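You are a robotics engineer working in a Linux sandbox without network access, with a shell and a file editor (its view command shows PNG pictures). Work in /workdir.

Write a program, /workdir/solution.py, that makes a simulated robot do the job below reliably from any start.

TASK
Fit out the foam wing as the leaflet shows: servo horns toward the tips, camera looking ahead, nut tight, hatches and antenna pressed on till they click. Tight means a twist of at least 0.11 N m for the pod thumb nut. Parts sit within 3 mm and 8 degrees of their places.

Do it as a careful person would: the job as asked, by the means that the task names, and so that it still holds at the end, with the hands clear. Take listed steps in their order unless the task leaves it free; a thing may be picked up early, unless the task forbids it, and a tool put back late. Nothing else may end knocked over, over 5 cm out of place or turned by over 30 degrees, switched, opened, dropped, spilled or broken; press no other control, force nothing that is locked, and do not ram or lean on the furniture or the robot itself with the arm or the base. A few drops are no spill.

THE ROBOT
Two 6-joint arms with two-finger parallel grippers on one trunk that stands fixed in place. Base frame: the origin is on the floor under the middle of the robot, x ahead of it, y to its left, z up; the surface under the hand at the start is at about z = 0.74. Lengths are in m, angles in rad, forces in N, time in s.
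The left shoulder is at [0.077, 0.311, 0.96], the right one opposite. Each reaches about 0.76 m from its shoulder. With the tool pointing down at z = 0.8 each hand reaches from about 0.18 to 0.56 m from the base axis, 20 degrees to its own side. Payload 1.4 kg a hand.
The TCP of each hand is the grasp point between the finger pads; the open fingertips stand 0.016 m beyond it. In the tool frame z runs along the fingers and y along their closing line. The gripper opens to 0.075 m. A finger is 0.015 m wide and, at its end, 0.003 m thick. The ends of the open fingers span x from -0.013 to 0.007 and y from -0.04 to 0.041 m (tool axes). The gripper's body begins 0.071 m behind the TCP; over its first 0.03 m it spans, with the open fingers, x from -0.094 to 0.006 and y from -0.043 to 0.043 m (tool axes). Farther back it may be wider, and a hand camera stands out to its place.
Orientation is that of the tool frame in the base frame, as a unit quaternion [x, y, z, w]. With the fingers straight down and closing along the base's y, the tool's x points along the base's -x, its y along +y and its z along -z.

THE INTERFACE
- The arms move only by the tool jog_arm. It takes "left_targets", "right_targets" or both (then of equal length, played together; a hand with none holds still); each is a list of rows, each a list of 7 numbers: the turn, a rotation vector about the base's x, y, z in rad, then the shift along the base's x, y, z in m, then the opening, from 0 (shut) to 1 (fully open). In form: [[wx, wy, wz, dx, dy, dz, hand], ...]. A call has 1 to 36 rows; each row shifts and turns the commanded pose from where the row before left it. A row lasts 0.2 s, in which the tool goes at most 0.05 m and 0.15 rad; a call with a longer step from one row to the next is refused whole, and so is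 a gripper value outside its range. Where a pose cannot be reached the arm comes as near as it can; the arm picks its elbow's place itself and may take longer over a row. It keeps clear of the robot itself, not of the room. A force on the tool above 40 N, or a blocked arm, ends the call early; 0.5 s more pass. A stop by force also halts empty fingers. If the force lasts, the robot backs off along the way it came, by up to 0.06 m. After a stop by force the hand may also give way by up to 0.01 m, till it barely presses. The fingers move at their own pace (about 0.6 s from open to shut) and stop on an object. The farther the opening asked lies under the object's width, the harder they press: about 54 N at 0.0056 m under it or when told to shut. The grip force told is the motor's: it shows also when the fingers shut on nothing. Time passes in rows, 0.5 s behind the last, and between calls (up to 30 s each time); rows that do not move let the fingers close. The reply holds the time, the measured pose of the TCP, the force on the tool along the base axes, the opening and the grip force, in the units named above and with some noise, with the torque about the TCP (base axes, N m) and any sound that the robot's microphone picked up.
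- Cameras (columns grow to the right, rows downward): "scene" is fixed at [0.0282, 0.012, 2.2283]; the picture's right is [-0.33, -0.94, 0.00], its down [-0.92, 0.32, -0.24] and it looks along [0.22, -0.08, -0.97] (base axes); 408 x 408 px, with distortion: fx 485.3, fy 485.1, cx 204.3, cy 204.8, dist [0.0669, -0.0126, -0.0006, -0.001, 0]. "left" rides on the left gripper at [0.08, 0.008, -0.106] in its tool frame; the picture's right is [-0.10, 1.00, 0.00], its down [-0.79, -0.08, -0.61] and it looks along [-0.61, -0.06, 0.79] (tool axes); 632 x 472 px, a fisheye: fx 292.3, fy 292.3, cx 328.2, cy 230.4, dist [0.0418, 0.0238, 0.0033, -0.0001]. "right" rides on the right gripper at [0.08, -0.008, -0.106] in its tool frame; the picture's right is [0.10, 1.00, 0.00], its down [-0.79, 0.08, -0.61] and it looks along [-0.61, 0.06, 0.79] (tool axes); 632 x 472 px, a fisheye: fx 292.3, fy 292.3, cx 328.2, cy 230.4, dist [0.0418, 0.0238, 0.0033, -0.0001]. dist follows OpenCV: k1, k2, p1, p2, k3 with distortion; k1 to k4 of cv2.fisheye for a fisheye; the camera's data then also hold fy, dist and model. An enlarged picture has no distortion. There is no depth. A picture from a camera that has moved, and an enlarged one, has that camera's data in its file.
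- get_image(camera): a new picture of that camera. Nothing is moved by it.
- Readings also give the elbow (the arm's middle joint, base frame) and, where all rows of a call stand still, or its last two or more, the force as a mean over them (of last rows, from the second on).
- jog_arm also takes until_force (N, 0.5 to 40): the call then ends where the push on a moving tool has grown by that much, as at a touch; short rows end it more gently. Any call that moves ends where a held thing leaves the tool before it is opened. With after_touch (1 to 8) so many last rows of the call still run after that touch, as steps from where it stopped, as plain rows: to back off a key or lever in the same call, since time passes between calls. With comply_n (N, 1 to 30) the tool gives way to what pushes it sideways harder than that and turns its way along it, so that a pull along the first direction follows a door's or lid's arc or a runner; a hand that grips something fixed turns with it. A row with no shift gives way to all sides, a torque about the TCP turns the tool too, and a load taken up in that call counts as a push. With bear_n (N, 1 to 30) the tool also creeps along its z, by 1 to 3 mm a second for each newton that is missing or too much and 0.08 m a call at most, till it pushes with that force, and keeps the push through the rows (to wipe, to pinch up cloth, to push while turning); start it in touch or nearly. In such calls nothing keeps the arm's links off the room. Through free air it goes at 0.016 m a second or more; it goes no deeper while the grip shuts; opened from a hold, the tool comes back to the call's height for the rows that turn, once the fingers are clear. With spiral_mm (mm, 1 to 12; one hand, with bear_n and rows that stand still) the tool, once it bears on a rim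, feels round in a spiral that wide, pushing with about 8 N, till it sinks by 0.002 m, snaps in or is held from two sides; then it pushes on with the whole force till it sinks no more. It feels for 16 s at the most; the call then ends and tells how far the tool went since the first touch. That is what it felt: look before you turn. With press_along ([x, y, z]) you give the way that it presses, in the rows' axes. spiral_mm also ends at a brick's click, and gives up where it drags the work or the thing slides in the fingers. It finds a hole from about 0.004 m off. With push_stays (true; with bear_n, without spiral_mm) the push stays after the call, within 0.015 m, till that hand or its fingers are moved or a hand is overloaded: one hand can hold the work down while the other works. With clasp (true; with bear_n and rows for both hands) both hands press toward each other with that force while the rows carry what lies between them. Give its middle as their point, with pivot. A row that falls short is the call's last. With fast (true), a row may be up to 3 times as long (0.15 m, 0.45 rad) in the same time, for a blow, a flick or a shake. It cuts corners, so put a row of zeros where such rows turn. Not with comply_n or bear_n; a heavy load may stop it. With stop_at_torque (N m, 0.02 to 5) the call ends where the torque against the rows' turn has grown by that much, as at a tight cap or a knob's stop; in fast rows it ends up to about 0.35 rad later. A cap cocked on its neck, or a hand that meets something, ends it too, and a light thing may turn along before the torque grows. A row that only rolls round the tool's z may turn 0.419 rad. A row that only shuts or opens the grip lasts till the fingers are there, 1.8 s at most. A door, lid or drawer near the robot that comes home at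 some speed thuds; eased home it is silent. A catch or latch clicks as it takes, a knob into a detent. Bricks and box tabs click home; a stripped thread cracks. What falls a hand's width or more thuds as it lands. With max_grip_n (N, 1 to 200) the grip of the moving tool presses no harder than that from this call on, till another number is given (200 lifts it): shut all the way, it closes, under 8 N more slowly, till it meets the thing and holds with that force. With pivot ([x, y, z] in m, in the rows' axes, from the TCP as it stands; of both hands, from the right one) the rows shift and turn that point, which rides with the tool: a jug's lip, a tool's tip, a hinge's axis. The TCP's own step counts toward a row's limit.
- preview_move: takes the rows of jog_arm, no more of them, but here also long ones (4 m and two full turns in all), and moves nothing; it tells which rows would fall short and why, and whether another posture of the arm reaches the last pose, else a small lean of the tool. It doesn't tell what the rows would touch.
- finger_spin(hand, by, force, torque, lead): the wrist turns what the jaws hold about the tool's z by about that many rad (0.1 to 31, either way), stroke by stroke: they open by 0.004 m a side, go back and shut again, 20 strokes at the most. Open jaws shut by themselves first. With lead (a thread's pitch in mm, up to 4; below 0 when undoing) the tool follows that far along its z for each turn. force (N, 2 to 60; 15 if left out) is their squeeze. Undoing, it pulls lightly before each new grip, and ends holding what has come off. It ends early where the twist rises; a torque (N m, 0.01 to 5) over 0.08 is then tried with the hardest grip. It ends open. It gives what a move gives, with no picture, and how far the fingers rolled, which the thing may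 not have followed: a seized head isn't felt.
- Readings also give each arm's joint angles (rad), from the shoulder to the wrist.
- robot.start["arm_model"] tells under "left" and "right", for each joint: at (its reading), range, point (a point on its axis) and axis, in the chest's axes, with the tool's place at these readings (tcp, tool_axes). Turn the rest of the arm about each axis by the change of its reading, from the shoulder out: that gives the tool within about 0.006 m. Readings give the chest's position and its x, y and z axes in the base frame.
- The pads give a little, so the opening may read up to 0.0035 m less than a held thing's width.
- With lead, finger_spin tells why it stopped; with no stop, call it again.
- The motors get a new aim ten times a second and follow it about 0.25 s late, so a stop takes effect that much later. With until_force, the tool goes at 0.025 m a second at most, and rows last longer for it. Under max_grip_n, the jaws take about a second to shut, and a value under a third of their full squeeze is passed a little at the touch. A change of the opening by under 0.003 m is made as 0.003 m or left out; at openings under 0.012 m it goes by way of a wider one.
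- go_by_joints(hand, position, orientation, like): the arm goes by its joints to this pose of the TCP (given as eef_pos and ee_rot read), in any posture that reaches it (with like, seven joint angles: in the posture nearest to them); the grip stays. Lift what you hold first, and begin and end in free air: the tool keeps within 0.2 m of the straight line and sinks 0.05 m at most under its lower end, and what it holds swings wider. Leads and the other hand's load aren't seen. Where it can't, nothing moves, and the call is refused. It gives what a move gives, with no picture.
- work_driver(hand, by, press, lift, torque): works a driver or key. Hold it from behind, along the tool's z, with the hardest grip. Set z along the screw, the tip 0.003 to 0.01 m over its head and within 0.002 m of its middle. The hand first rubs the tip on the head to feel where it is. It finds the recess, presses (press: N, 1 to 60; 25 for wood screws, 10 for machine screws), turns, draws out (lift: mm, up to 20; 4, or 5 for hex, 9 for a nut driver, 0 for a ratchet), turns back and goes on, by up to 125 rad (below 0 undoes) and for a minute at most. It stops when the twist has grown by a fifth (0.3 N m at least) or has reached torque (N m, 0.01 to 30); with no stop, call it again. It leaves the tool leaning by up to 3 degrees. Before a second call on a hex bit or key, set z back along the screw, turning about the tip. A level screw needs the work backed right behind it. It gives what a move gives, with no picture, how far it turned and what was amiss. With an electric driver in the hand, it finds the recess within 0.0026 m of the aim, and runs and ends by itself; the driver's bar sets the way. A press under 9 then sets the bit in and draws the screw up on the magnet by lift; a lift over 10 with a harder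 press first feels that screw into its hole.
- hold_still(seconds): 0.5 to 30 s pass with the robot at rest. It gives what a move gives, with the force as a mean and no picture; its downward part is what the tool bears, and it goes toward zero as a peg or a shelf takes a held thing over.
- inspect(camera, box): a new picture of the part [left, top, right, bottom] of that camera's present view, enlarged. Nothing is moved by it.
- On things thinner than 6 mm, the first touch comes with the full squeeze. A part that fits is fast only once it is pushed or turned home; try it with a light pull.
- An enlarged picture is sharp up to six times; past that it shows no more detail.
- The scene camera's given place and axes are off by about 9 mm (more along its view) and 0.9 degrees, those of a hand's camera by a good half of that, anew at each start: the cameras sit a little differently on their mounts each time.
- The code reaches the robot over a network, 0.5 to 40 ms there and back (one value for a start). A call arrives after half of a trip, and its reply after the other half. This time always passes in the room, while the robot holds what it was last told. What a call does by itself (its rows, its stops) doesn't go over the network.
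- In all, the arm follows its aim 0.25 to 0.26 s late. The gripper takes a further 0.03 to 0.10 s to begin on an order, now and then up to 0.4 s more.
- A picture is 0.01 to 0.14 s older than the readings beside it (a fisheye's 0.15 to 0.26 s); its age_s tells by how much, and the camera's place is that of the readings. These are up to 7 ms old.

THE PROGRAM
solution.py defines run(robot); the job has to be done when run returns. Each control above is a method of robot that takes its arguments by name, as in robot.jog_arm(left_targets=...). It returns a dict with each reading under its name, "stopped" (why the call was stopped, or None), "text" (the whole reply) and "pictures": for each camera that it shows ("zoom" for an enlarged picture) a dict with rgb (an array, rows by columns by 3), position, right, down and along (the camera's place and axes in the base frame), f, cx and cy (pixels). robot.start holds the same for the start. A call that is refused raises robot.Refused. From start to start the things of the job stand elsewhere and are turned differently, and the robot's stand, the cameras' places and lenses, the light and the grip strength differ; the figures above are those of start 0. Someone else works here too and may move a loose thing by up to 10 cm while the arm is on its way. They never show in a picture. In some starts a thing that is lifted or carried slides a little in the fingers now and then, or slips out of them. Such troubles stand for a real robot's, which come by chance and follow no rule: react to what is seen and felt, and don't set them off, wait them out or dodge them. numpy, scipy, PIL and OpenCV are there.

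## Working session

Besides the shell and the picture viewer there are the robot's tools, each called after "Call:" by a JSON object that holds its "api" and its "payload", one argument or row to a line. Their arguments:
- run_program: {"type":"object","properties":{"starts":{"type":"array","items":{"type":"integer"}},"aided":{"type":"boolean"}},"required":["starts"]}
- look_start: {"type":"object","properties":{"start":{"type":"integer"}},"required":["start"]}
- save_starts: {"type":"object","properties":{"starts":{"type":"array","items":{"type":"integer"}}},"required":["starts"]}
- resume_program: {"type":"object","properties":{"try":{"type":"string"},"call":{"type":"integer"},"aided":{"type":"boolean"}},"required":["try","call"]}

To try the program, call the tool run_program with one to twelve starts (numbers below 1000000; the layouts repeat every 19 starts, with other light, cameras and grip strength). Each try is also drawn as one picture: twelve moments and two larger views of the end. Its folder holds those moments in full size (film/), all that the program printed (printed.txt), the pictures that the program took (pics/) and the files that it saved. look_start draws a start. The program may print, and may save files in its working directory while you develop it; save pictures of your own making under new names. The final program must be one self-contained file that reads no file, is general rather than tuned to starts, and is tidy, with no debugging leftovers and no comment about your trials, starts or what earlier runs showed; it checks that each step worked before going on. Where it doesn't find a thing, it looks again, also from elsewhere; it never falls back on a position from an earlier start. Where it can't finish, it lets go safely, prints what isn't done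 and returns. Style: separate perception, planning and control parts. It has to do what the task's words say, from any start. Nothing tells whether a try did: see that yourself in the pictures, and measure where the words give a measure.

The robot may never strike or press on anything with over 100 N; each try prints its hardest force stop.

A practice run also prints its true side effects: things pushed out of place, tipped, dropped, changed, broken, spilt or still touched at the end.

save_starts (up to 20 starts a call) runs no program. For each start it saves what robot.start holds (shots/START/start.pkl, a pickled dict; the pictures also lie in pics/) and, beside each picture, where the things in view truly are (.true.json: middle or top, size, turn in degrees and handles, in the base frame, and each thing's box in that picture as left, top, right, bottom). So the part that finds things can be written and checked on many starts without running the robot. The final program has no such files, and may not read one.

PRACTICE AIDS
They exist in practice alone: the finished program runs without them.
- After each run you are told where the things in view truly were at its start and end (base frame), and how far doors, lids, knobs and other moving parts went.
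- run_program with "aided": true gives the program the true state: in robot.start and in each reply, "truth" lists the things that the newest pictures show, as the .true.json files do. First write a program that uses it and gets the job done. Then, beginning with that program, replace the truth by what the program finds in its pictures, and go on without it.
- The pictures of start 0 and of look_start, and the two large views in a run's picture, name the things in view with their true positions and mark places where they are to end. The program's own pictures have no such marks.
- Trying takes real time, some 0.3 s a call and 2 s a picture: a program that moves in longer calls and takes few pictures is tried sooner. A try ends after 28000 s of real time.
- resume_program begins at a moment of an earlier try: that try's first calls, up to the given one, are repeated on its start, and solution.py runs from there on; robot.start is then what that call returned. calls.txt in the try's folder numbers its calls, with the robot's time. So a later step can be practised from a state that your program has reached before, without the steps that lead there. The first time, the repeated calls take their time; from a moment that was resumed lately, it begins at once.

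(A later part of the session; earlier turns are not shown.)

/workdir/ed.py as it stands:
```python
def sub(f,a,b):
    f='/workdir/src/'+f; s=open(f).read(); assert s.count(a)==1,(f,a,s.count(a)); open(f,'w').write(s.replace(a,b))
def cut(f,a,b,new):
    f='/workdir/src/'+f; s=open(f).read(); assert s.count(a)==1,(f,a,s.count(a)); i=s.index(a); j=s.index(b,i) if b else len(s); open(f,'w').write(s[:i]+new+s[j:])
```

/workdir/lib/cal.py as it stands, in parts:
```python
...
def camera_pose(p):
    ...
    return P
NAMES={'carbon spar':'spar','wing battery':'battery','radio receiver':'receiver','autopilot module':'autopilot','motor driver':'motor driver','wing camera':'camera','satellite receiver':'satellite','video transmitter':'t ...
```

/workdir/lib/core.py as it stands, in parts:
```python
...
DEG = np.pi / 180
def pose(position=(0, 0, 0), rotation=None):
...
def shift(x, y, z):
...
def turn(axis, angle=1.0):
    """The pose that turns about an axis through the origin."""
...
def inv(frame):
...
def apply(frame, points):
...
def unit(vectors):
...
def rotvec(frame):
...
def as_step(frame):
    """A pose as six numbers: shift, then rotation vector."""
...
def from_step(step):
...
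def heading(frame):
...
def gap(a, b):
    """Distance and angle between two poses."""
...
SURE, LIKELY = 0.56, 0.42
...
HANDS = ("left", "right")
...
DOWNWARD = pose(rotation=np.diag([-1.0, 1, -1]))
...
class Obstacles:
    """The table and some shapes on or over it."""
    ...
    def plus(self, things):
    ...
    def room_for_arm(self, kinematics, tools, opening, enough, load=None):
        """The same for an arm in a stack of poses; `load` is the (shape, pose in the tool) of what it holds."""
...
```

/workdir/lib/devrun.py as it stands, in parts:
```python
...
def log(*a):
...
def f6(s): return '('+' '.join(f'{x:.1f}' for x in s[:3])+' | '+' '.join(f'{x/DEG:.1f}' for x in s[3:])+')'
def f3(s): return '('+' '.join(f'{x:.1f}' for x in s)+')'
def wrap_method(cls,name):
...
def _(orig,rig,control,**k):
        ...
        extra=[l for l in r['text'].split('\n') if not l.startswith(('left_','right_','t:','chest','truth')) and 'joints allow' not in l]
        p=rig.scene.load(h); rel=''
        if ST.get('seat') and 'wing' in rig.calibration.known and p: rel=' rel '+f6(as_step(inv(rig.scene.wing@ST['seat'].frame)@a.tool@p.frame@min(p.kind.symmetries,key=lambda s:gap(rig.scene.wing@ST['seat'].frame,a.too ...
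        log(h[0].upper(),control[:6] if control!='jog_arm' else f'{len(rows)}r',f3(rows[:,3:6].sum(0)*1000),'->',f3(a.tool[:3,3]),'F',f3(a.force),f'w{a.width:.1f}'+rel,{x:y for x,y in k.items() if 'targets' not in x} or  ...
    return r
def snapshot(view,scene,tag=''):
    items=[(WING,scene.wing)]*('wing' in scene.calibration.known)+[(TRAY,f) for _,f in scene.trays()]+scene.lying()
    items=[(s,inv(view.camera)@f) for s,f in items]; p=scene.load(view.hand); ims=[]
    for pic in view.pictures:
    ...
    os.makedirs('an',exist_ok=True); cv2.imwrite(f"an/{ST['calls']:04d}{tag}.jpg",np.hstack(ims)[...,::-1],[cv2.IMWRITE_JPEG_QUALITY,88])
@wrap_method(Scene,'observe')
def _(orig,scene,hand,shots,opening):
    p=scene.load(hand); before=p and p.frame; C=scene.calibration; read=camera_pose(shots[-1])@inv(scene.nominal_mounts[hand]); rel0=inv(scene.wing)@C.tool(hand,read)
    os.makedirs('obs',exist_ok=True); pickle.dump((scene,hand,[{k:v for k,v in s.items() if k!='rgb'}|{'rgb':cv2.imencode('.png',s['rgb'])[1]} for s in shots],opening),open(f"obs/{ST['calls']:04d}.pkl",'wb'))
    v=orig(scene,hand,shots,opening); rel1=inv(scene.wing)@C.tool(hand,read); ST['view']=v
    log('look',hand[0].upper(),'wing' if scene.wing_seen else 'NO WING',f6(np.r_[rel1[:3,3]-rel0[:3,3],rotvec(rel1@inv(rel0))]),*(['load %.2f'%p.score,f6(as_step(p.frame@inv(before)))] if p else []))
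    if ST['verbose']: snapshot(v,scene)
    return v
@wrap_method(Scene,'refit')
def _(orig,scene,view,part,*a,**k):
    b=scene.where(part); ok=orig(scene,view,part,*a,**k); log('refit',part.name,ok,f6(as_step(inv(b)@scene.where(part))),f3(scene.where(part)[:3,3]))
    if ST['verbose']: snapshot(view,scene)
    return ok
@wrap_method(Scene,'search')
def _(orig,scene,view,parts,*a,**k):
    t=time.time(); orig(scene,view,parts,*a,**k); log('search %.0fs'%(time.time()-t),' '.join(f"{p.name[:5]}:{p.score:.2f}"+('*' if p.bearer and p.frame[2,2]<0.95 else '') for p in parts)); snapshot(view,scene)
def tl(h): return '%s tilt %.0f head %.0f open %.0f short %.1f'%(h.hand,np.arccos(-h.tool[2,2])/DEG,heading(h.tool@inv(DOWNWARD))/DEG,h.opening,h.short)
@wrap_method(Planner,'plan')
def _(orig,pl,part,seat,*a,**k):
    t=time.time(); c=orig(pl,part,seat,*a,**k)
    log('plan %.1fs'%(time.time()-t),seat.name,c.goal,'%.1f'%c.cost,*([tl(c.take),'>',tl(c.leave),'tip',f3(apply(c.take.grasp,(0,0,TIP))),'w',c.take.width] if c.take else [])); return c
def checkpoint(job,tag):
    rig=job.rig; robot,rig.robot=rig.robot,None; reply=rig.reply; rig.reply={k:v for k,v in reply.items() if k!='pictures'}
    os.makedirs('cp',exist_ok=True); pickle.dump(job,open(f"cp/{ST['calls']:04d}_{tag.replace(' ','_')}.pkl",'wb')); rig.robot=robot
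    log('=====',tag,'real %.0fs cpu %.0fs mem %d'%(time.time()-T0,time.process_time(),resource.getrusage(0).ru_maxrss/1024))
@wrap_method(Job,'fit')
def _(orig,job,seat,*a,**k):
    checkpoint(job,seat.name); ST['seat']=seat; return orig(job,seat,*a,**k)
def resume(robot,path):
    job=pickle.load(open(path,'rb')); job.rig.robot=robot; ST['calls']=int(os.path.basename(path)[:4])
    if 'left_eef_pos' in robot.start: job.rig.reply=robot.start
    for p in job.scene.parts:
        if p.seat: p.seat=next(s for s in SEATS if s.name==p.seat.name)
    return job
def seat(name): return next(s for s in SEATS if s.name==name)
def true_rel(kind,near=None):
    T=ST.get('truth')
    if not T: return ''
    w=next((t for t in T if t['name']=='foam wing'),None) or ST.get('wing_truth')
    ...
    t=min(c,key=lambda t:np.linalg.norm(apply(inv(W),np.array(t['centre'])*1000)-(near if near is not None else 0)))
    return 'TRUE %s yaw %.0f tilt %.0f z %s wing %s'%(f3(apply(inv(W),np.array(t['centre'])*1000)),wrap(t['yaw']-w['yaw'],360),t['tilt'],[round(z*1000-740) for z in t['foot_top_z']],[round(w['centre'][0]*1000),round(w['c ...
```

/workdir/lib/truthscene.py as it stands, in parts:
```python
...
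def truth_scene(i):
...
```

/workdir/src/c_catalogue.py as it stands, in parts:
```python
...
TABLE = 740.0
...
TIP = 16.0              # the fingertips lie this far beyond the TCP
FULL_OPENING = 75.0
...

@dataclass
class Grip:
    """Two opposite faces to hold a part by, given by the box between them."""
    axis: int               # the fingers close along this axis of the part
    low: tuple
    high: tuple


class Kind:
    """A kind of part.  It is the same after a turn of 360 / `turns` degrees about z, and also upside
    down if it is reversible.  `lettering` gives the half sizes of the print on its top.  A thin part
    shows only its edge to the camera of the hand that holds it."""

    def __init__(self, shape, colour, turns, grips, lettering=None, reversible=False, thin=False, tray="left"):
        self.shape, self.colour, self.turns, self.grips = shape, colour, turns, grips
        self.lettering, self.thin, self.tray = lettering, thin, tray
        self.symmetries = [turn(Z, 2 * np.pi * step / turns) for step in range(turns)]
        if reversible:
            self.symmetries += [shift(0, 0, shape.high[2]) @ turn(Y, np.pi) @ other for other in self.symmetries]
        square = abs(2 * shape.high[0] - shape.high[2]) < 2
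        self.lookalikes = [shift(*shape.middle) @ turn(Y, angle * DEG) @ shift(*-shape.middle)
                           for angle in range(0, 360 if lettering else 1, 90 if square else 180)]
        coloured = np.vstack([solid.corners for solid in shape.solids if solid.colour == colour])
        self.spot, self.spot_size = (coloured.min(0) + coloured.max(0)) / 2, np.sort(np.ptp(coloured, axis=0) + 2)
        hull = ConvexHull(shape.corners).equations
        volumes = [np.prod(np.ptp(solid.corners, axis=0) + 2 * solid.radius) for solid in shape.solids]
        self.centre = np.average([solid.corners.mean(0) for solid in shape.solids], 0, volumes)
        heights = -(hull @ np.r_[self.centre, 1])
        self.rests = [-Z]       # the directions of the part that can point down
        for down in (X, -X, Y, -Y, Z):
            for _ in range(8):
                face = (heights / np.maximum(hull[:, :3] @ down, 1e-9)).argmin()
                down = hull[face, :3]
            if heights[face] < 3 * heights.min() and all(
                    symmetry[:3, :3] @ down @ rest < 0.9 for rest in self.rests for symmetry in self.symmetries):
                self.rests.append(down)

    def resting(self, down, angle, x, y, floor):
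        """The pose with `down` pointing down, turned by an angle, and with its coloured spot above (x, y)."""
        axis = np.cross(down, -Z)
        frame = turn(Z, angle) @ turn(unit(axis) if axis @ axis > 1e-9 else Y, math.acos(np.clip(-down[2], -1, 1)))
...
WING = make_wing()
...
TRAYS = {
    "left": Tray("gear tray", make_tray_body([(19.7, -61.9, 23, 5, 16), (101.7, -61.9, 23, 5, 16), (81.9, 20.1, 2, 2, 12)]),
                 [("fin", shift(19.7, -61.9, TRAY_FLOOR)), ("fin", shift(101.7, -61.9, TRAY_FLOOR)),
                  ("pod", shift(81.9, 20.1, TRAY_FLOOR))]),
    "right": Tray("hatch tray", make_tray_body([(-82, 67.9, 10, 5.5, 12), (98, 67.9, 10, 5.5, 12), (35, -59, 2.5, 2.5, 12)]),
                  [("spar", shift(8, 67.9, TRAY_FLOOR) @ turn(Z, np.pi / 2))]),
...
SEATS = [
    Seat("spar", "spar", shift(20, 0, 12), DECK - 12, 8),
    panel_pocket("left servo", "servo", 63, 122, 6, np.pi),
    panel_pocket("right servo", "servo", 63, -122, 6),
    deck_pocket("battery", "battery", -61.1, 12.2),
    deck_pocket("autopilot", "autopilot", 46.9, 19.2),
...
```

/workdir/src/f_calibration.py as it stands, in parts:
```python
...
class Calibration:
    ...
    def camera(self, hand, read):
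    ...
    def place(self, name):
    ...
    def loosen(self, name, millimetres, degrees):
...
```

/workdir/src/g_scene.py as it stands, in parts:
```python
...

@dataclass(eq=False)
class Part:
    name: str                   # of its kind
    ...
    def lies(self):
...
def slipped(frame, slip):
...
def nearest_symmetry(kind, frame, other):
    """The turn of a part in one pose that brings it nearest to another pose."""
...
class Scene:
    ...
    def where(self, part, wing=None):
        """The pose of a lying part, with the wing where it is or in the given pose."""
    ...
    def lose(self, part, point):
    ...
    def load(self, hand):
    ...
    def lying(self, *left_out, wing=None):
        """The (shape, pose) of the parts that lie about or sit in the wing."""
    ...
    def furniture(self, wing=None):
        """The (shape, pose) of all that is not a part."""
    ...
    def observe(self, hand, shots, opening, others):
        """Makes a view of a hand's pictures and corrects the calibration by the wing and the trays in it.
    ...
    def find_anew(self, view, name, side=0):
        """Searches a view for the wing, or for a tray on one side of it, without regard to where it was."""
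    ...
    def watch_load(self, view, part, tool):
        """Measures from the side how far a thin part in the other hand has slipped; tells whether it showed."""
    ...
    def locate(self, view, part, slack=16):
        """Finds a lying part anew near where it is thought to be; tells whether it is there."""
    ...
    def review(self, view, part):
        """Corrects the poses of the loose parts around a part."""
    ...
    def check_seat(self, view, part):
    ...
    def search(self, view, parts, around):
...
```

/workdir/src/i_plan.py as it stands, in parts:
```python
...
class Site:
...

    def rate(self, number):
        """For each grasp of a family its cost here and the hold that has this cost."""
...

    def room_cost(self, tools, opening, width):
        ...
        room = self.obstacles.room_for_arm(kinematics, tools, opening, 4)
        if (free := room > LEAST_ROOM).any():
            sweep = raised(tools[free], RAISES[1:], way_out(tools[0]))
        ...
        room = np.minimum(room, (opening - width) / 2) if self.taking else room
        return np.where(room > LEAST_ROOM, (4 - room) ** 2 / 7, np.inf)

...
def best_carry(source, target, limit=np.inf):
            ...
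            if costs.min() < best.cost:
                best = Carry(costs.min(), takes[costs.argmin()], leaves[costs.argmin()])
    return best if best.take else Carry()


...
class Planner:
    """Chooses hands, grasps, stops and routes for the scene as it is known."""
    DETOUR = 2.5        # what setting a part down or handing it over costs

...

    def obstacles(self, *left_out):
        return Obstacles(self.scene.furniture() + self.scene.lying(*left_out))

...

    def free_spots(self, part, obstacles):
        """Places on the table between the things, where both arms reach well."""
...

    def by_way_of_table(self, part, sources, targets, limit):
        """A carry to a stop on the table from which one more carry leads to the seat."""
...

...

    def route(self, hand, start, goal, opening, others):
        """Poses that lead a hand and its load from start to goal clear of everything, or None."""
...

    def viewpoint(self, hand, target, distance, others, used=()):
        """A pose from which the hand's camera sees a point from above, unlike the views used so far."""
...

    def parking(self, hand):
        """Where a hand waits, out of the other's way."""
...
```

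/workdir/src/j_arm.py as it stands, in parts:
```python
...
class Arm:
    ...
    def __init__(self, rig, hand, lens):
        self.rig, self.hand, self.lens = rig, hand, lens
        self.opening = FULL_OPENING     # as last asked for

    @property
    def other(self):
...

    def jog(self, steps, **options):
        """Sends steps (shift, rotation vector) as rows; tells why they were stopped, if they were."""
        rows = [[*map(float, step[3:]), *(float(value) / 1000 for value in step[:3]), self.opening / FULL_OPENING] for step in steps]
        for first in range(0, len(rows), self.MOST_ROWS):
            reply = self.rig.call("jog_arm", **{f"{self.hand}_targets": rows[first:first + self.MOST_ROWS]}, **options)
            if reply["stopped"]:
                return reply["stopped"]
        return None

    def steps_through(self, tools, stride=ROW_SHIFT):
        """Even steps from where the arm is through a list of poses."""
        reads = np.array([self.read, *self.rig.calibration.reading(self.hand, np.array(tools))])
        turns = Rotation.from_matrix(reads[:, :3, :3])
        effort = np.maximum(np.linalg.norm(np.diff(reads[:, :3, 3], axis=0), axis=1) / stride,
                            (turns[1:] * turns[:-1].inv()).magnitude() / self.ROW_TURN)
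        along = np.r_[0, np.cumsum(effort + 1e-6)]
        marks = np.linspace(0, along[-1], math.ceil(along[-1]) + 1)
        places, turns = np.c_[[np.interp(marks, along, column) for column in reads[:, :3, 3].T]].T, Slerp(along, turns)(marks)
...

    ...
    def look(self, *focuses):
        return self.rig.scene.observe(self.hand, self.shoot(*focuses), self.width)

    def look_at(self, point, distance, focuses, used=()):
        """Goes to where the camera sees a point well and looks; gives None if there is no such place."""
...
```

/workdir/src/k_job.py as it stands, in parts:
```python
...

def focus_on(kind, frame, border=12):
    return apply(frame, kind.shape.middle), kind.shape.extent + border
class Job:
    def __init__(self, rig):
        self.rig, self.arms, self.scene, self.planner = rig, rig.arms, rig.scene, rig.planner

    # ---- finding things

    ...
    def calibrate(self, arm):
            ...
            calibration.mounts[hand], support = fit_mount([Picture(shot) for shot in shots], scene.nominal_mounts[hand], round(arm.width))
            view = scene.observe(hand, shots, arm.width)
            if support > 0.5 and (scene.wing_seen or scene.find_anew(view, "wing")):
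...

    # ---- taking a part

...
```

```bash
cd /workdir; source env.sh; python3 - <<'EOF'
from ed import *
cut('i_plan.py','@dataclass\nclass Hold:','    def rate(self','''@dataclass
class Hold:
    """How a hand takes or leaves a part at one place."""
    hand: str
    frame: np.ndarray       # the part's pose
    symmetry: np.ndarray    # the turn of the part that the grasp refers to
    grasp: np.ndarray
    width: float
    opening: float
    short: float = 0.0      # how far over its pose the part is let go

    @property
    def tool(self):
        return shift(0, 0, self.short) @ self.frame @ self.symmetry @ self.grasp


@dataclass
class Carry:
    """One way of a part: to a seat, or else to a stop on the table."""
    cost: float = np.inf
    take: Hold = None
    leave: Hold = None
    seat: Seat = None


class Site:
    """Rates the grasps with which a hand can take or leave a part in a given pose."""

    def __init__(self, calibration, hand, kind, families, frame, obstacles, taking, seat=None, least_room=LEAST_ROOM):
        self.calibration, self.hand, self.kind, self.families = calibration, hand, kind, families
        self.frame, self.obstacles, self.taking, self.seat, self.least_room = frame, obstacles, taking, seat, least_room
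        self.most_tilt = (5 if seat and seat.fit == "thread" else 80) * DEG
        self.rated = {}
        frames = frame @ np.array(kind.symmetries)
        self.bounds = self.reach_cost(frames[:, None] @ np.array([family.tools[0] for family in families]), 0.1)
        self.bound = self.bounds.min(0)

    def reach_cost(self, tools, leniency=0.0):
        margin = self.calibration.margin(self.hand, raised(tools, RAISES[[0, -1]])).min(-1) + leniency
        tilt, skew_grip = np.arccos(np.clip(-tools[..., 2, 2], -1, 1)), np.abs(tools[..., 2, 1])
        cost = 0.8 * (tilt / (45 * DEG)) ** 2 + 40 * np.maximum(0.3 - margin, 0) ** 2 + 2 * skew_grip
        return np.where((margin > LEAST_MARGIN * self.least_room / LEAST_ROOM) & (skew_grip < 0.6) & (tilt < self.most_tilt), cost, np.inf)

    def options(self, width):
        """The (opening, height of letting go, cost) to choose from."""
        if self.taking:
            return [(max(width + 2 * slack, 12), 0, 0) for slack in (4.5, 2.8)]
        spare = self.seat.caught if self.seat else 0
        return [(max(width + 4, 12), short, 0.5 * short / max(spare, 1)) for short in np.linspace(0, spare, 1 + math.ceil(spare / 1.8))]

''')
sub('i_plan.py','''(free := room > LEAST_ROOM)''','''(free := room > self.least_room)''')
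sub('i_plan.py','''np.where(room > LEAST_ROOM, (4 - room)''','''np.where(room > self.least_room, (4 - room)''')
sub('i_plan.py','''takes[costs.argmin()], leaves[costs.argmin()])''','''takes[costs.argmin()], leaves[costs.argmin()], target.seat)''')
sub('i_plan.py','''    DETOUR = 2.5        # what setting a part down or handing it over costs''','''    DETOUR = 2.5        # what setting a part down on the way costs''')
cut('i_plan.py','    def obstacles(self, *left_out)','    def free_spots','''    def obstacles(self, *left_out, wing=None):
        return Obstacles(self.scene.furniture(wing) + self.scene.lying(*left_out, wing=wing))

    def sites(self, part, frame, obstacles, taking, seat=None):
        return [Site(self.calibration, hand, part.kind, grasp_families(part.name), frame, obstacles, taking, seat) for hand in HANDS]

    def plan(self, part, seat):
        """The first carry of the cheapest way to bring a lying part to its seat."""
        obstacles = self.obstacles(part)
        sources = self.sites(part, self.scene.where(part), obstacles, True)
        targets = self.sites(part, self.scene.wing @ seat.frame, obstacles, False, seat)
        best = cheapest(map(best_carry, sources, targets))
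        if best.cost > 2 * self.DETOUR:
            best = cheapest([best, self.by_way_of_stop(part, seat, sources, targets, best.cost - self.DETOUR)])
        return best

    def still_fits(self, part, hold):
        """A planned hold, moved to where the part has now been seen; None if the fingers have no room there."""
        frame = self.scene.where(part)
        frame = frame @ nearest_symmetry(part.kind, frame, hold.frame)
        moved = Hold(hold.hand, frame, hold.symmetry, hold.grasp, hold.width, hold.opening)
        rooms = [self.obstacles(part).room_for_arm(self.calibration.kinematics[hold.hand], raised(moved.tool, RAISES, way_out(moved.tool)),
                                                   hold.opening, 4).min()]
        distance, angle = gap(frame, hold.frame)
        reached = self.calibration.margin(hold.hand, moved.tool) > LEAST_MARGIN / 2
        return moved if distance < 15 and angle < 12 * DEG and reached and min(rooms) > LEAST_ROOM / 3 else None

    def leaving(self, part, width, frame, obstacles, seat=None):
        """The (cost, hold) with which a part, as it is now held, can be left in a pose."""
        family = Grasps(inv(part.frame)[None], np.zeros(1), width)
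        costs, holds = Site(self.calibration, part.bearer, part.kind, [family], frame, obstacles, False, seat, -0.5).rate(0)
        return costs[0], holds[0]

    def put_aside(self, part, width):
        """A hold with which a part, as it is now held, can be set down somewhere; or None."""
        obstacles = self.obstacles()
        choices = [self.leaving(part, width, frame, obstacles) + (extra,) for frame, extra in self.table_stops(part, obstacles, 3)]
        return min(choices, key=lambda choice: choice[0] + 3 * choice[2], default=(0, None))[1]

    def table_stops(self, part, obstacles, count):
        """Poses in which a part can be set down on the table, each with a cost."""
        kind = part.kind
        return [(kind.resting(down, angle * DEG, *spot), 0 if down[2] < -0.99 else 0.5)
                for spot in self.free_spots(part, obstacles)[:count] for down in kind.rests[part.name == "fin":]
                for angle in np.arange(0, 360 / (kind.turns if abs(down[2]) > 0.99 else 1), 22.5)]

''')
cut('i_plan.py','    def by_way_of_table(self','    def route(self','''    def by_way_of_stop(self, part, seat, sources, targets, limit):
        """A carry to a stop from which one more carry leads to the seat.  A fin, which does not stand
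        by itself, can stop in the other fin's socket."""
        obstacles = self.obstacles(part)
        stops = [(frame, extra + 3 * (part.name == "fin"), None) for frame, extra in self.table_stops(part, obstacles, 8)]
        stops += [(self.scene.wing @ other.frame, 0, other) for other in SEATS if other.kind == part.name == "fin"
                  and other is not seat and all(fitted.seat is not other for fitted in self.scene.parts)]
        least = [[np.array([site.least(number) if bound < 6 else np.inf for number, bound in enumerate(site.bound)])
                  for site in ends] for ends in (sources, targets)]
        ranked = []
        for frame, extra, socket in stops:
            sites = self.sites(part, frame, obstacles, False, socket)
            bound = sum(min((costs + site.bound).min() for costs, site in zip(ends, sites)) for ends in least)
            ranked.append((bound + extra, extra, sites))
        best = Carry(limit)
        for bound, extra, sites in sorted(ranked, key=lambda stop: stop[0])[:25]:
            if bound + 0.4 >= best.cost:
                break
            first = cheapest(map(best_carry, sources, sites))
            if first.take:
                onward = zip(self.sites(part, sites[0].frame, obstacles, True), targets)
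                first.cost += extra + cheapest(best_carry(*ends, best.cost - first.cost) for ends in onward).cost
                best = cheapest([best, first])
        return Carry(best.cost + self.DETOUR, best.take, best.leave, best.seat) if best.take else Carry()

    def touch(self, point):
        """A hand and a pose of its tool, as upright as can be, whose shut fingertips lie on a point; or None."""
        obstacles, best = self.obstacles(), (np.inf, None)
        for hand, kinematics in self.calibration.kinematics.items():
            bearing = math.atan2(*(point - kinematics.base)[1::-1])
            turns = list(itertools.product((0, 12, 24, 36, 48), range(-90, 91, 30)))
            tools = np.array([shift(*point) @ turn(Z, bearing) @ turn(Y, -tilt * DEG) @ turn(Z, roll * DEG) @ DOWNWARD @ shift(0, 0, -TIP)
                              for tilt, roll in turns])
            margin = self.calibration.margin(hand, raised(tools, RAISES[[0, -1]])).min(-1)
            room = obstacles.room_for_arm(kinematics, raised(tools, [9.0])[:, 0], 0, 7)
            costs = np.array([(tilt / 24) ** 2 + abs(roll) / 150 for tilt, roll in turns]) + 40 * np.maximum(0.3 - margin, 0) ** 2
            costs = np.where((margin > LEAST_MARGIN) & (room > 5), costs, np.inf)
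            best = min(best, (costs.min(), (hand, tools[costs.argmin()])), key=lambda choice: choice[0])
        return best[1]

''')
sub('i_plan.py','''        rooms = [self.obstacles(part).room_for_arm(self.calibration.kinematics[hold.hand], raised(moved.tool, RAISES, way_out(moved.tool)),
                                                   hold.opening, 4).min()]
''','''        sweep = raised(moved.tool, RAISES, way_out(moved.tool))
        room = self.obstacles(part).room_for_arm(self.calibration.kinematics[hold.hand], sweep, hold.opening, 4).min()
''')
sub('i_plan.py','min(rooms) >','room >')
cut('i_plan.py','    def viewpoint(self','    def parking(self','''    def viewpoint(self, hand, target, distance, others, used=(), along=-Z):
        """A pose from which the hand's camera sees a point, about along the given direction and unlike
        the views used so far."""
        kinematics, mount = self.calibration.kinematics[hand], self.calibration.mounts[hand]
        bearing = math.atan2(*(target - kinematics.base)[1::-1])
        tools, costs = [], []
        for swing, pitch, slant in itertools.product(np.arange(-125, 126, 25), (-80, -60, -40, -20, 0, 15), (20, 40)):
            rotation = (turn(Z, bearing + swing * DEG) @ turn(Y, pitch * DEG) @ DOWNWARD)[:3, :3]
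            sight = rotation @ (-math.sin(slant * DEG), 0, math.cos(slant * DEG))
            tools.append(pose(target - distance * sight - rotation @ mount[:3, 3], rotation))
            alike = max((math.exp(-(np.linalg.norm(sight - other) / 0.45) ** 2) for other in used), default=0)
            costs.append(4 * (1 - sight @ along) + abs(swing) / 250 + abs(pitch) / 100 + 3 * alike)
        tools, part = np.array(tools), self.scene.load(hand)
        room = self.obstacles().plus(others).room_for_arm(kinematics, tools, FULL_OPENING, CRUISE_ROOM,
                                                          part and (part.kind.shape, part.frame))
        costs = np.where((self.calibration.margin(hand, tools) > 0.1) & (room >= CRUISE_ROOM), costs, np.inf)
        return (costs.min(), tools[costs.argmin()]) if np.isfinite(costs.min()) else (np.inf, None)

''')
# ---------- arm
cut('j_arm.py','    def jog(self','    def steps_through','''    def jog(self, steps, **options):
        """Sends steps (shift, rotation vector) as rows; tells why they were stopped, if they were."""
        rows = [[*map(float, step[3:]), *(float(value) / 1000 for value in step[:3]), self.opening / FULL_OPENING] for step in steps]
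        for first in range(0, len(rows), self.MOST_ROWS):
            reply = self.rig.call("jog_arm", **{f"{self.hand}_targets": rows[first:first + self.MOST_ROWS]}, **options)
            self.mind_load()
            if reply["stopped"]:
                return reply["stopped"]
        return None

    def mind_load(self):
        part = self.rig.scene.load(self.hand)
        if part and self.width < max(0.4 * self.grip_width, self.grip_width - 12):
            self.rig.scene.lose(part, self.tool[:3, 3])
            raise Trouble(f"the {part.name} slipped out of the fingers")

''')
sub('j_arm.py','''        self.opening = FULL_OPENING     # as last asked for
''','''        self.opening = FULL_OPENING     # as last asked for
        self.grip_width = 0.0           # of what the fingers hold
''')
sub('j_arm.py','self.shoot(*focuses), self.width)','self.shoot(*focuses), self.width, self.other.as_obstacles())')
cut('j_arm.py','    def look_at(self',None,'''    def look_at(self, point, distance, focuses, used=(), along=-Z):
        """Goes to where the camera sees a point well and looks; gives None if there is no such place."""
        choices = [self.rig.planner.viewpoint(self.hand, point, distance * farther, self.other.as_obstacles(), used, along) + (farther,)
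                   for farther in (1, 1.25, 1.6, 2)]
        _, tool, _ = min(choices, key=lambda choice: choice[0] + 2.5 * choice[2])
        if tool is None:
            return None
        self.travel(tool)
        return self.look(*focuses)

    def rise(self, height, way=Z):
        self.move(shift(*height * way) @ self.tool, stride=15)


''')
sub('k_job.py','view = scene.observe(hand, shots, arm.width)','view = scene.observe(hand, shots, arm.width, [])')
sub('k_job.py','''rig.scene, rig.planner
''','''rig.scene, rig.planner
        self.done = []      # the seats that are finished
''')
cut('k_job.py','    # ---- taking a part',None,'''    def look_around(self, point, distance, radius, used):
        """A new view of a point, by the hand that has it best in reach."""
        arm = min(self.arms.values(), key=lambda arm: np.linalg.norm(point - self.rig.calibration.kinematics[arm.hand].base))
        arm.other.park()
        view = arm.look_at(point, distance, [(point, radius)], used)
        if view is None:
            raise Trouble("there is no place to look from")
        used.append(unit(point - view.camera[:3, 3]))
        return view

    def find(self, part):
        """Looks for a part: near where it was last, then over its tray, then over the whole table."""
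        scene, tray = self.scene, self.rig.calibration.place(TRAYS[part.kind.tray].name)[:3, 3]
        places = [(np.r_[part.lost_at[:2], TABLE], 230)] * 2 if part.lost_at is not None else []
        places += [(tray, 290)] * 2 + [(apply(scene.wing, (x, y, 0)), 300) for x in (-40, 130) for y in (130, -130, 380, -380)]
        used = []
        for number, (point, distance) in enumerate(places):
            used = used if number and np.allclose(point, places[number - 1][0]) else []
            scene.search(self.look_around(point, distance, 0.45 * distance, used), [part], point)
            if part.score > (SURE if number < 2 else LIKELY):
                return
        if not part.lies:
            raise Trouble(f"the {part.name} is not to be found")

    def find_lettering(self, part):
        """Looks at a part from other sides until it is known which way up it lies."""
        used = [-Z]
        for _ in range(4):
            if not part.oriented:
                point, radius = focus_on(part.kind, self.scene.where(part))
                self.scene.locate(self.look_around(point, 170, radius, used), part)
        part.oriented = True

    def find_wing(self):
        used = []
        for _ in range(3):
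            view = self.look_around(self.scene.wing[:3, 3], 340, 150, used)
            if self.scene.wing_seen or self.scene.find_anew(view, "wing"):
                return
        raise Trouble("the wing is not to be found")

    # ---- taking a part

    def choose(self, seat):
        """The part for a seat and its next carry."""
        parts = [part for part in self.scene.parts if part.name == seat.kind and part.seat not in self.done]
        for part in parts:
            if not any(other.lies for other in parts):
                self.find(part)
        plans = []
        for part in sorted((part for part in parts if part.lies), key=lambda part: part.seat is None):
            if all(carry.cost > 2 for carry, _ in plans):
                plans.append((self.planner.plan(part, seat), part))
        carry, part = min(plans, key=lambda pair: pair[0].cost)
        if not carry.take:
            raise Trouble(f"there is no way to bring the {seat.kind} to its place")
        return part, carry

    def approach(self, part, hold):
        """Looks at a part from close by.  Gives the hold as it is to be, or None if it needs a new plan."""
        arm, scene = self.arms[hold.hand], self.scene
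        arm.other.park()
        arm.opening = hold.opening
        arm.travel(shift(*35 * way_out(hold.tool)) @ hold.tool @ shift(0, 0, -20))
        view = arm.look(focus_on(part.kind, hold.frame, 20))
        if not (scene.check_seat(view, part) if part.seat else scene.locate(view, part)):
            scene.lose(part, hold.frame[:3, 3])
            scene.search(view, [part], part.lost_at)
            return None
        scene.review(view, part)
        if not part.oriented:
            self.find_lettering(part)
            return None
        return self.planner.still_fits(part, hold)

    def take(self, part, hold):
        arm, tool = self.arms[hold.hand], hold.tool
        for height, stride in ((16, 20), (6, 6), (0, 4)):
            arm.move(shift(*height * way_out(tool)) @ tool, stride=stride)
        arm.settle(tool, 1.2, 3)
        if gap(arm.tool, tool)[0] > 4:
            raise Trouble(f"the fingers did not get around the {part.name}")
        arm.set_opening(0)
        if not -4 < arm.width - hold.width < 2:
            part.score = 0.0
            raise Trouble(f"the fingers did not close on the {part.name}")
        planned, found = inv(hold.symmetry @ hold.grasp), inv(arm.tool) @ hold.frame
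        part.bearer, part.frame = hold.hand, slipped(planned, as_step(inv(PADS) @ found @ inv(planned) @ PADS) * IN_PLANE)
        part.seat, part.score, arm.grip_width = None, 0.75, hold.width
        arm.rise(45)

    # ---- leaving a part

    def look_at_load(self, arm, part):
        return arm.look(focus_on(part.kind, arm.tool @ part.frame))

    def let_go(self, arm, part, hold):
        self.scene.lay(part, hold.frame @ hold.symmetry)
        arm.set_opening(hold.opening)
        arm.rise(45, way_out(arm.tool))

    def set_down(self, part, frame=None):
        """Sets a held part down on the table, in the given pose if it can be."""
        arm = self.arms[part.bearer]
        hold = None if frame is None else self.planner.leaving(part, arm.grip_width, frame, self.planner.obstacles())[1]
        for _ in range(3):
            hold = hold or self.planner.put_aside(part, arm.grip_width)
            if hold is None:
                raise Trouble(f"there is no way to set the {part.name} down")
            arm.travel(shift(0, 0, 30) @ hold.tool)
            self.look_at_load(arm, part)
            if hold := self.planner.leaving(part, arm.grip_width, hold.frame, self.planner.obstacles())[1]:
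                arm.move(shift(0, 0, 10) @ hold.tool, stride=10)
                arm.move(shift(0, 0, 2) @ hold.tool, stride=4)
                arm.move(shift(0, 0, -1.5) @ hold.tool, stride=2)
                self.let_go(arm, part, hold)
                return
        raise Trouble(f"the {part.name} keeps slipping")

    def hold_for(self, part, seat):
        arm = self.arms[part.bearer]
        _, hold = self.planner.leaving(part, arm.grip_width, self.scene.wing @ seat.frame, self.planner.obstacles(), seat)
        if hold is None:
            raise Trouble(f"the {part.name} cannot be put in as it is held")
        return hold

    def misfit(self, arm, part, seat):
        """How a held part lies relative to its seat, as a step in the wing's axes."""
        frame = inv(self.scene.wing) @ arm.tool @ part.frame
        home = seat.frame @ nearest_symmetry(part.kind, seat.frame, frame)
        foot = np.r_[0, 0, 0 if frame[2, 2] > 0 else part.kind.shape.high[2]]
        return np.r_[apply(frame, foot) - apply(home, foot), rotvec(frame @ inv(home))]

    def steer(self, arm, part, seat, aim, rows=1):
        """Moves a held part toward a point (x, y, z) off its seat, and rights it if it leans."""
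        misfit, wing = self.misfit(arm, part, seat), pose(rotation=self.scene.wing[:3, :3])
        righting = -misfit[3:] * (np.abs(misfit[3:]) * part.kind.shape.extent > 0.25)
        foot = apply(self.scene.wing @ shift(*misfit[:3]) @ seat.frame, (0, 0, 0))
        goal = shift(*foot) @ wing @ from_step(np.r_[aim - misfit[:3], righting]) @ inv(wing) @ shift(*-foot) @ arm.tool
        arm.move(goal, stride=max(gap(goal, arm.tool)[0] / (rows - 0.1), 0.1))

    def lower(self, arm, part, seat, aside, depth):
        """Lowers a held part in small steps while it is kept over its seat, until it is down at `depth` or
        stays up.  The arm is soft, so a few steps too many press only lightly.  Gives their sum."""
        strain = 0.0
        for _ in range(16):
            before = self.misfit(arm, part, seat)
            off = np.abs(before[:2] - aside).max()
            if before[2] < depth + 0.4 or strain > MOST_STRAIN:
                break
            if before[2] < seat.caught:
                height = depth - 0.5
            else:
                height = min(max(before[2] - 2, seat.rim + 2 * (off - 0.7) if off > 0.7 else depth - 0.5), before[2] + 0.3)
            self.steer(arm, part, seat, np.r_[aside, height], 2)
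            after = self.misfit(arm, part, seat)[2]
            strain = max(strain + after - height, 0) if after < seat.rim + 1.5 else 0
        return strain

    def insert(self, part, seat):
        """Brings a held part into its seat until it is caught there, and lets it go."""
        arm, scene = self.arms[part.bearer], self.scene
        hold = self.hold_for(part, seat)
        arm.travel(shift(0, 0, seat.rim + 25 - hold.short) @ hold.tool)
        self.look_at_load(arm, part)
        if not scene.wing_seen:
            raise Trouble("the wing is not where it was")
        for attempt, aside in enumerate(FEELERS):
            hold = self.hold_for(part, seat)
            self.steer(arm, part, seat, np.r_[aside, seat.rim + 6], 4)
            if attempt == 0:
                self.look_at_load(arm, part)
            if part.kind.thin and attempt % 3 == 0:
                self.watch_from_side(arm, part)
                hold = self.hold_for(part, seat)
            strain = self.lower(arm, part, seat, np.array(aside), min(hold.short, seat.caught - 1))
            self.rig.calibration.loosen("wing", 0.5, 0.15)
            self.look_at_load(arm, part)
            if self.misfit(arm, part, seat)[2] < seat.caught + 0.6:
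                self.hand_over(arm, part, seat, hold)
                return
            arm.jog([np.r_[0, 0, (strain + 14) / 3, 0, 0, 0]] * 3)
        raise Trouble(f"the {part.name} does not go in")

    def hand_over(self, arm, part, seat, hold):
        self.let_go(arm, part, hold)
        part.bearer, part.frame, part.seat = "wing", seat.frame @ hold.symmetry, seat
        self.rig.calibration.loosen("wing", 1, 0.3)

    def watch_from_side(self, arm, part):
        """Has the other hand's camera measure how a thin part is held."""
        tool, used = arm.tool, []
        point, radius = focus_on(part.kind, tool @ part.frame)
        across = tool[:3, 1] * np.sign(tool[:3, 1] @ (point - self.rig.calibration.kinematics[arm.other.hand].base))
        for _ in range(2):
            view = arm.other.look_at(point, 130 + radius, [(point, radius)], used, unit(across - 0.6 * Z))
            if view is None or self.scene.wing_seen and self.scene.watch_load(view, part, arm.tool):
                return
            used.append(unit(point - view.camera[:3, 3]))

    def secure(self, part, seat):
        arm = min(self.arms.values(), key=lambda arm: gap(arm.tool, self.scene.where(part))[0])
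        return self.scene.check_seat(arm.look(focus_on(part.kind, self.scene.where(part))), part)

    # ---- the order of work

    def advance(self, seat):
        """Takes the work on a seat one carry further; tells whether the seat is finished."""
        part, carry = self.choose(seat)
        if hold := self.approach(part, carry.take):
            self.take(part, hold)
            if carry.seat is None:
                self.set_down(part, carry.leave.frame)
            else:
                self.insert(part, carry.seat)
        if part.seat is seat:
            self.secure(part, seat)
        return part.seat is seat

    def recover(self):
        """Frees both hands and lifts them clear."""
        for arm in self.arms.values():
            part = self.scene.load(arm.hand)
            if not part and arm.tool[2, 3] < TABLE + 70:
                arm.set_opening(max(arm.opening, arm.width + 8))
            if arm.tool[2, 3] < TABLE + 70:
                arm.rise(50)
            if part:
                self.set_down(part)

    def fit(self, seat):
        for _ in range(8):
            try:
                self.recover()
                if self.advance(seat):
                    self.done.append(seat)
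                    return True
            except Trouble as trouble:
                self.note(f"{seat.name}: {trouble}")
        return False

    def note(self, text):
        print(text)


def run(robot):
    job = Job(Rig(robot))
    job.survey()
    for seat in SEATS:
        job.fit(seat)
''')
sub('k_job.py','def focus_on(','''MOST_STRAIN = 4.5
FEELERS = [(0, 0), (0, 0), (0.7, 0), (-0.7, 0), (0, 0.7), (0, -0.7), (0, 0)]


def focus_on(''')
sub('c_catalogue.py','@dataclass\nclass Seat:','@dataclass(eq=False)\nclass Seat:')
s=open('lib/devrun.py').read()
a=s.index("@wrap_method(Scene,'observe')"); b=s.index("def checkpoint(")
s=s[:a]+'''@wrap_method(Scene,'observe')
def _(orig,scene,hand,shots,opening,others):
    p=scene.load(hand); before=p and p.frame; C=scene.calibration; read=camera_pose(shots[-1])@inv(scene.nominal_mounts[hand]); rel0=inv(scene.wing)@C.tool(hand,read)
    os.makedirs('obs',exist_ok=True); pickle.dump((scene,hand,[{k:v for k,v in s.items() if k!='rgb'}|{'rgb':cv2.imencode('.jpg',s['rgb'][...,::-1],[1,97])[1]} for s in shots],opening,others),open(f"obs/{ST['calls']:04d}.pkl",'wb'))
    v=orig(scene,hand,shots,opening,others); rel1=inv(scene.wing)@C.tool(hand,read); ST['view']=v
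    log('look',hand[0].upper(),'wing' if scene.wing_seen else 'NO WING',f6(np.r_[rel1[:3,3]-rel0[:3,3],rotvec(rel1@inv(rel0))]),*(['load %.2f'%p.score,f6(as_step(p.frame@inv(before))),rel(hand),true_rel(p.name,ST['seat'].frame[:3,3]) if rel(hand) else ''] if p else []))
    snapshot(v,scene); return v
@wrap_method(Scene,'locate')
def _(orig,scene,view,part,*a,**k):
    b=scene.where(part); t=time.time(); ok=orig(scene,view,part,*a,**k); log('locate %.1fs'%(time.time()-t),part.name,ok,'%.2f'%part.score,f6(as_step(inv(b)@scene.where(part))),'up %.2f'%scene.where(part)[2,2],'oriented',part.oriented)
    snapshot(view,scene); return ok
_lc=core.lettering_contrast
def lc(view,kind,frame):
    c=_lc(view,kind,frame)
    if c is not None: log('lettering',kind.colour,'up %.1f'%frame[2,2],'%.3f'%c)
    return c
core.lettering_contrast=lc
@wrap_method(Scene,'check_seat')
def _(orig,scene,view,part):
    r=orig(scene,view,part); log('SEAT',part.seat.name,r and 'h %.1f lean %.1f'%(r[0],r[1]/DEG),'%.2f'%part.score,f3(part.frame[:3,3]-part.seat.frame[:3,3]),true_rel(part.name,part.seat.frame[:3,3])); snapshot(view,scene); return r
@wrap_method(Scene,'watch_load')
def _(orig,scene,view,part,tool):
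    b=part.frame; r=orig(scene,view,part,tool); log('watch',r,f6(as_step(inv(PADS)@part.frame@inv(b)@PADS))); snapshot(view,scene,extra=[(part.kind.shape,tool@part.frame)]); return r
@wrap_method(Scene,'search')
def _(orig,scene,view,parts,*a,**k):
    t=time.time(); orig(scene,view,parts,*a,**k); log('search %.0fs'%(time.time()-t),' '.join(f"{p.name[:5]}:{p.score:.2f}"+('*' if p.bearer and p.frame[2,2]<0.95 else '') for p in parts)); snapshot(view,scene)
def tl(h): return '%s tilt %.0f head %.0f open %.0f short %.1f'%(h.hand,np.arccos(-h.tool[2,2])/DEG,heading(h.tool@inv(DOWNWARD))/DEG,h.opening,h.short)
@wrap_method(Planner,'plan')
def _(orig,pl,part,seat,*a,**k):
    t=time.time(); c=orig(pl,part,seat,*a,**k)
    log('plan %.1fs'%(time.time()-t),seat.name,c.seat.name if c.seat else 'table','%.1f'%c.cost,*([tl(c.take),'>',tl(c.leave),'tip',f3(apply(c.take.grasp,(0,0,TIP))),'w',c.take.width] if c.take else [])); return c
Job.note=lambda job,text:log('NOTE',text)
def rel(h):
    job=ST.get('job'); p=job and job.scene.load(h)
    if not p or not ST.get('seat'): return ''
    m=min((job.misfit(job.arms[h],p,s) for s in SEATS if s.kind==p.name),key=lambda m:np.linalg.norm(m[:3]))
    return 'rel '+f6(m) if np.linalg.norm(m[:2])<30 else ''
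'''+s[b:]
s=s.replace("checkpoint(job,seat.name); ST['seat']=seat;","checkpoint(job,seat.name); ST['seat']=seat; ST['job']=job;")
a=s.index("        p=rig.scene.load(h); rel=''"); b=s.index("        log(h[0].upper(),control")
s=s[:a]+s[b:]
s=s.replace("f'w{a.width:.1f}'+rel,","f'w{a.width:.1f}',rel(h),").replace("def snapshot(view,scene,tag=''):","def snapshot(view,scene,tag='',extra=[]):").replace("+scene.lying()\n","+scene.lying()+extra\n")
s=s.replace("        if p.seat: p.seat=next(s for s in SEATS if s.name==p.seat.name)\n","        if p.seat: p.seat=seat(p.seat.name)\n    job.done=[seat(s.name) for s in job.done]; ST['job']=job\n")
s=s.replace("'TRUE %s yaw %.0f tilt %.0f z %s wing %s'","'TRUE %s yaw %.0f tilt %.0f z %s'").replace(",[round(w['centre'][0]*1000),round(w['centre'][1]*1000),w['yaw']])",")").replace("f3(apply(inv(W),np.array(t['centre'])*1000))","f3(apply(inv(W),np.array(t['centre'])*1000)+(2,0,0))")
open('lib/devrun.py','w').write(s)
EOF
sed -i "s/'pod thumb nut':'nut'}/'pod thumb nut':'nut','stubby antenna':'antenna'}/" lib/cal.py
python3 build.py; cat > t6.py <<'EOF'
from truthscene import *
import time
def tl(h): return '%.0f'%(np.arccos(-h.tool[2,2])/DEG)
for i in map(int,sys.argv[1:]):
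    S=truth_scene(i); P=Planner(S); out=[]; t0=time.time(); done=[]
    for seat in SEATS:
        parts=[p for p in S.parts if p.name==seat.kind and not p.seat and p.bearer]
        if not parts: out.append(seat.name[:8]+' absent'); continue
        msg=seat.name.replace('left ','L').replace('right ','R')[:6]+':'
        for leg in range(3):
            c,part=min(((P.plan(p,seat),p) for p in parts),key=lambda e:e[0].cost); parts=[part]
            if not c.take: msg+='NONE'; break
            msg+=f"{c.take.hand[0].upper()}{tl(c.take)}/{tl(c.leave)}" + (f"s{c.leave.short:.0f}" if c.leave.short else '')
            if c.seat is seat: msg+=f'({c.cost:.1f})'; break
            msg+='}' if c.seat else '>'; S.lay(part,c.leave.frame); part.seat=c.seat
        part.bearer,part.frame,part.seat='wing',seat.frame,seat; out.append(msg)
    print(i,'%.0fs'%(time.time()-t0),' '.join(out),flush=True)
EOF
sed -n 30,40p lib/truthscene.py
```

```text
    fins=sorted([p for p in S.parts if p.name=='fin' and p.bearer],key=lambda p:p.frame[0,3]); C.put('gear tray',fins[0].frame@inv(TRAYS['left'].holders[0][1]))
    if len(fins)<2: p=[p for p in S.parts if p.name=='fin'][1]; p.bearer,p.frame='table',C.place('gear tray')@TRAYS['left'].holders[1][1]
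    sp=S.parts[0]; f=sp.frame@inv(TRAYS['right'].holders[0][1]); C.put('hatch tray',f if abs(heading(f))<1.5 else sp.frame@turn(Z,np.pi)@inv(TRAYS['right'].holders[0][1]))
    for p in S.parts:
        if p.bearer is None and found.get(p.name) is not None:
            f=C.place('hatch tray')@inv(htray)@found[p.name]; p.bearer,p.frame='table',f
            low=apply(f,p.kind.shape.corners)[:,2].min()
            if low<740: p.frame=shift(0,0,740-low)@f
    return S
```

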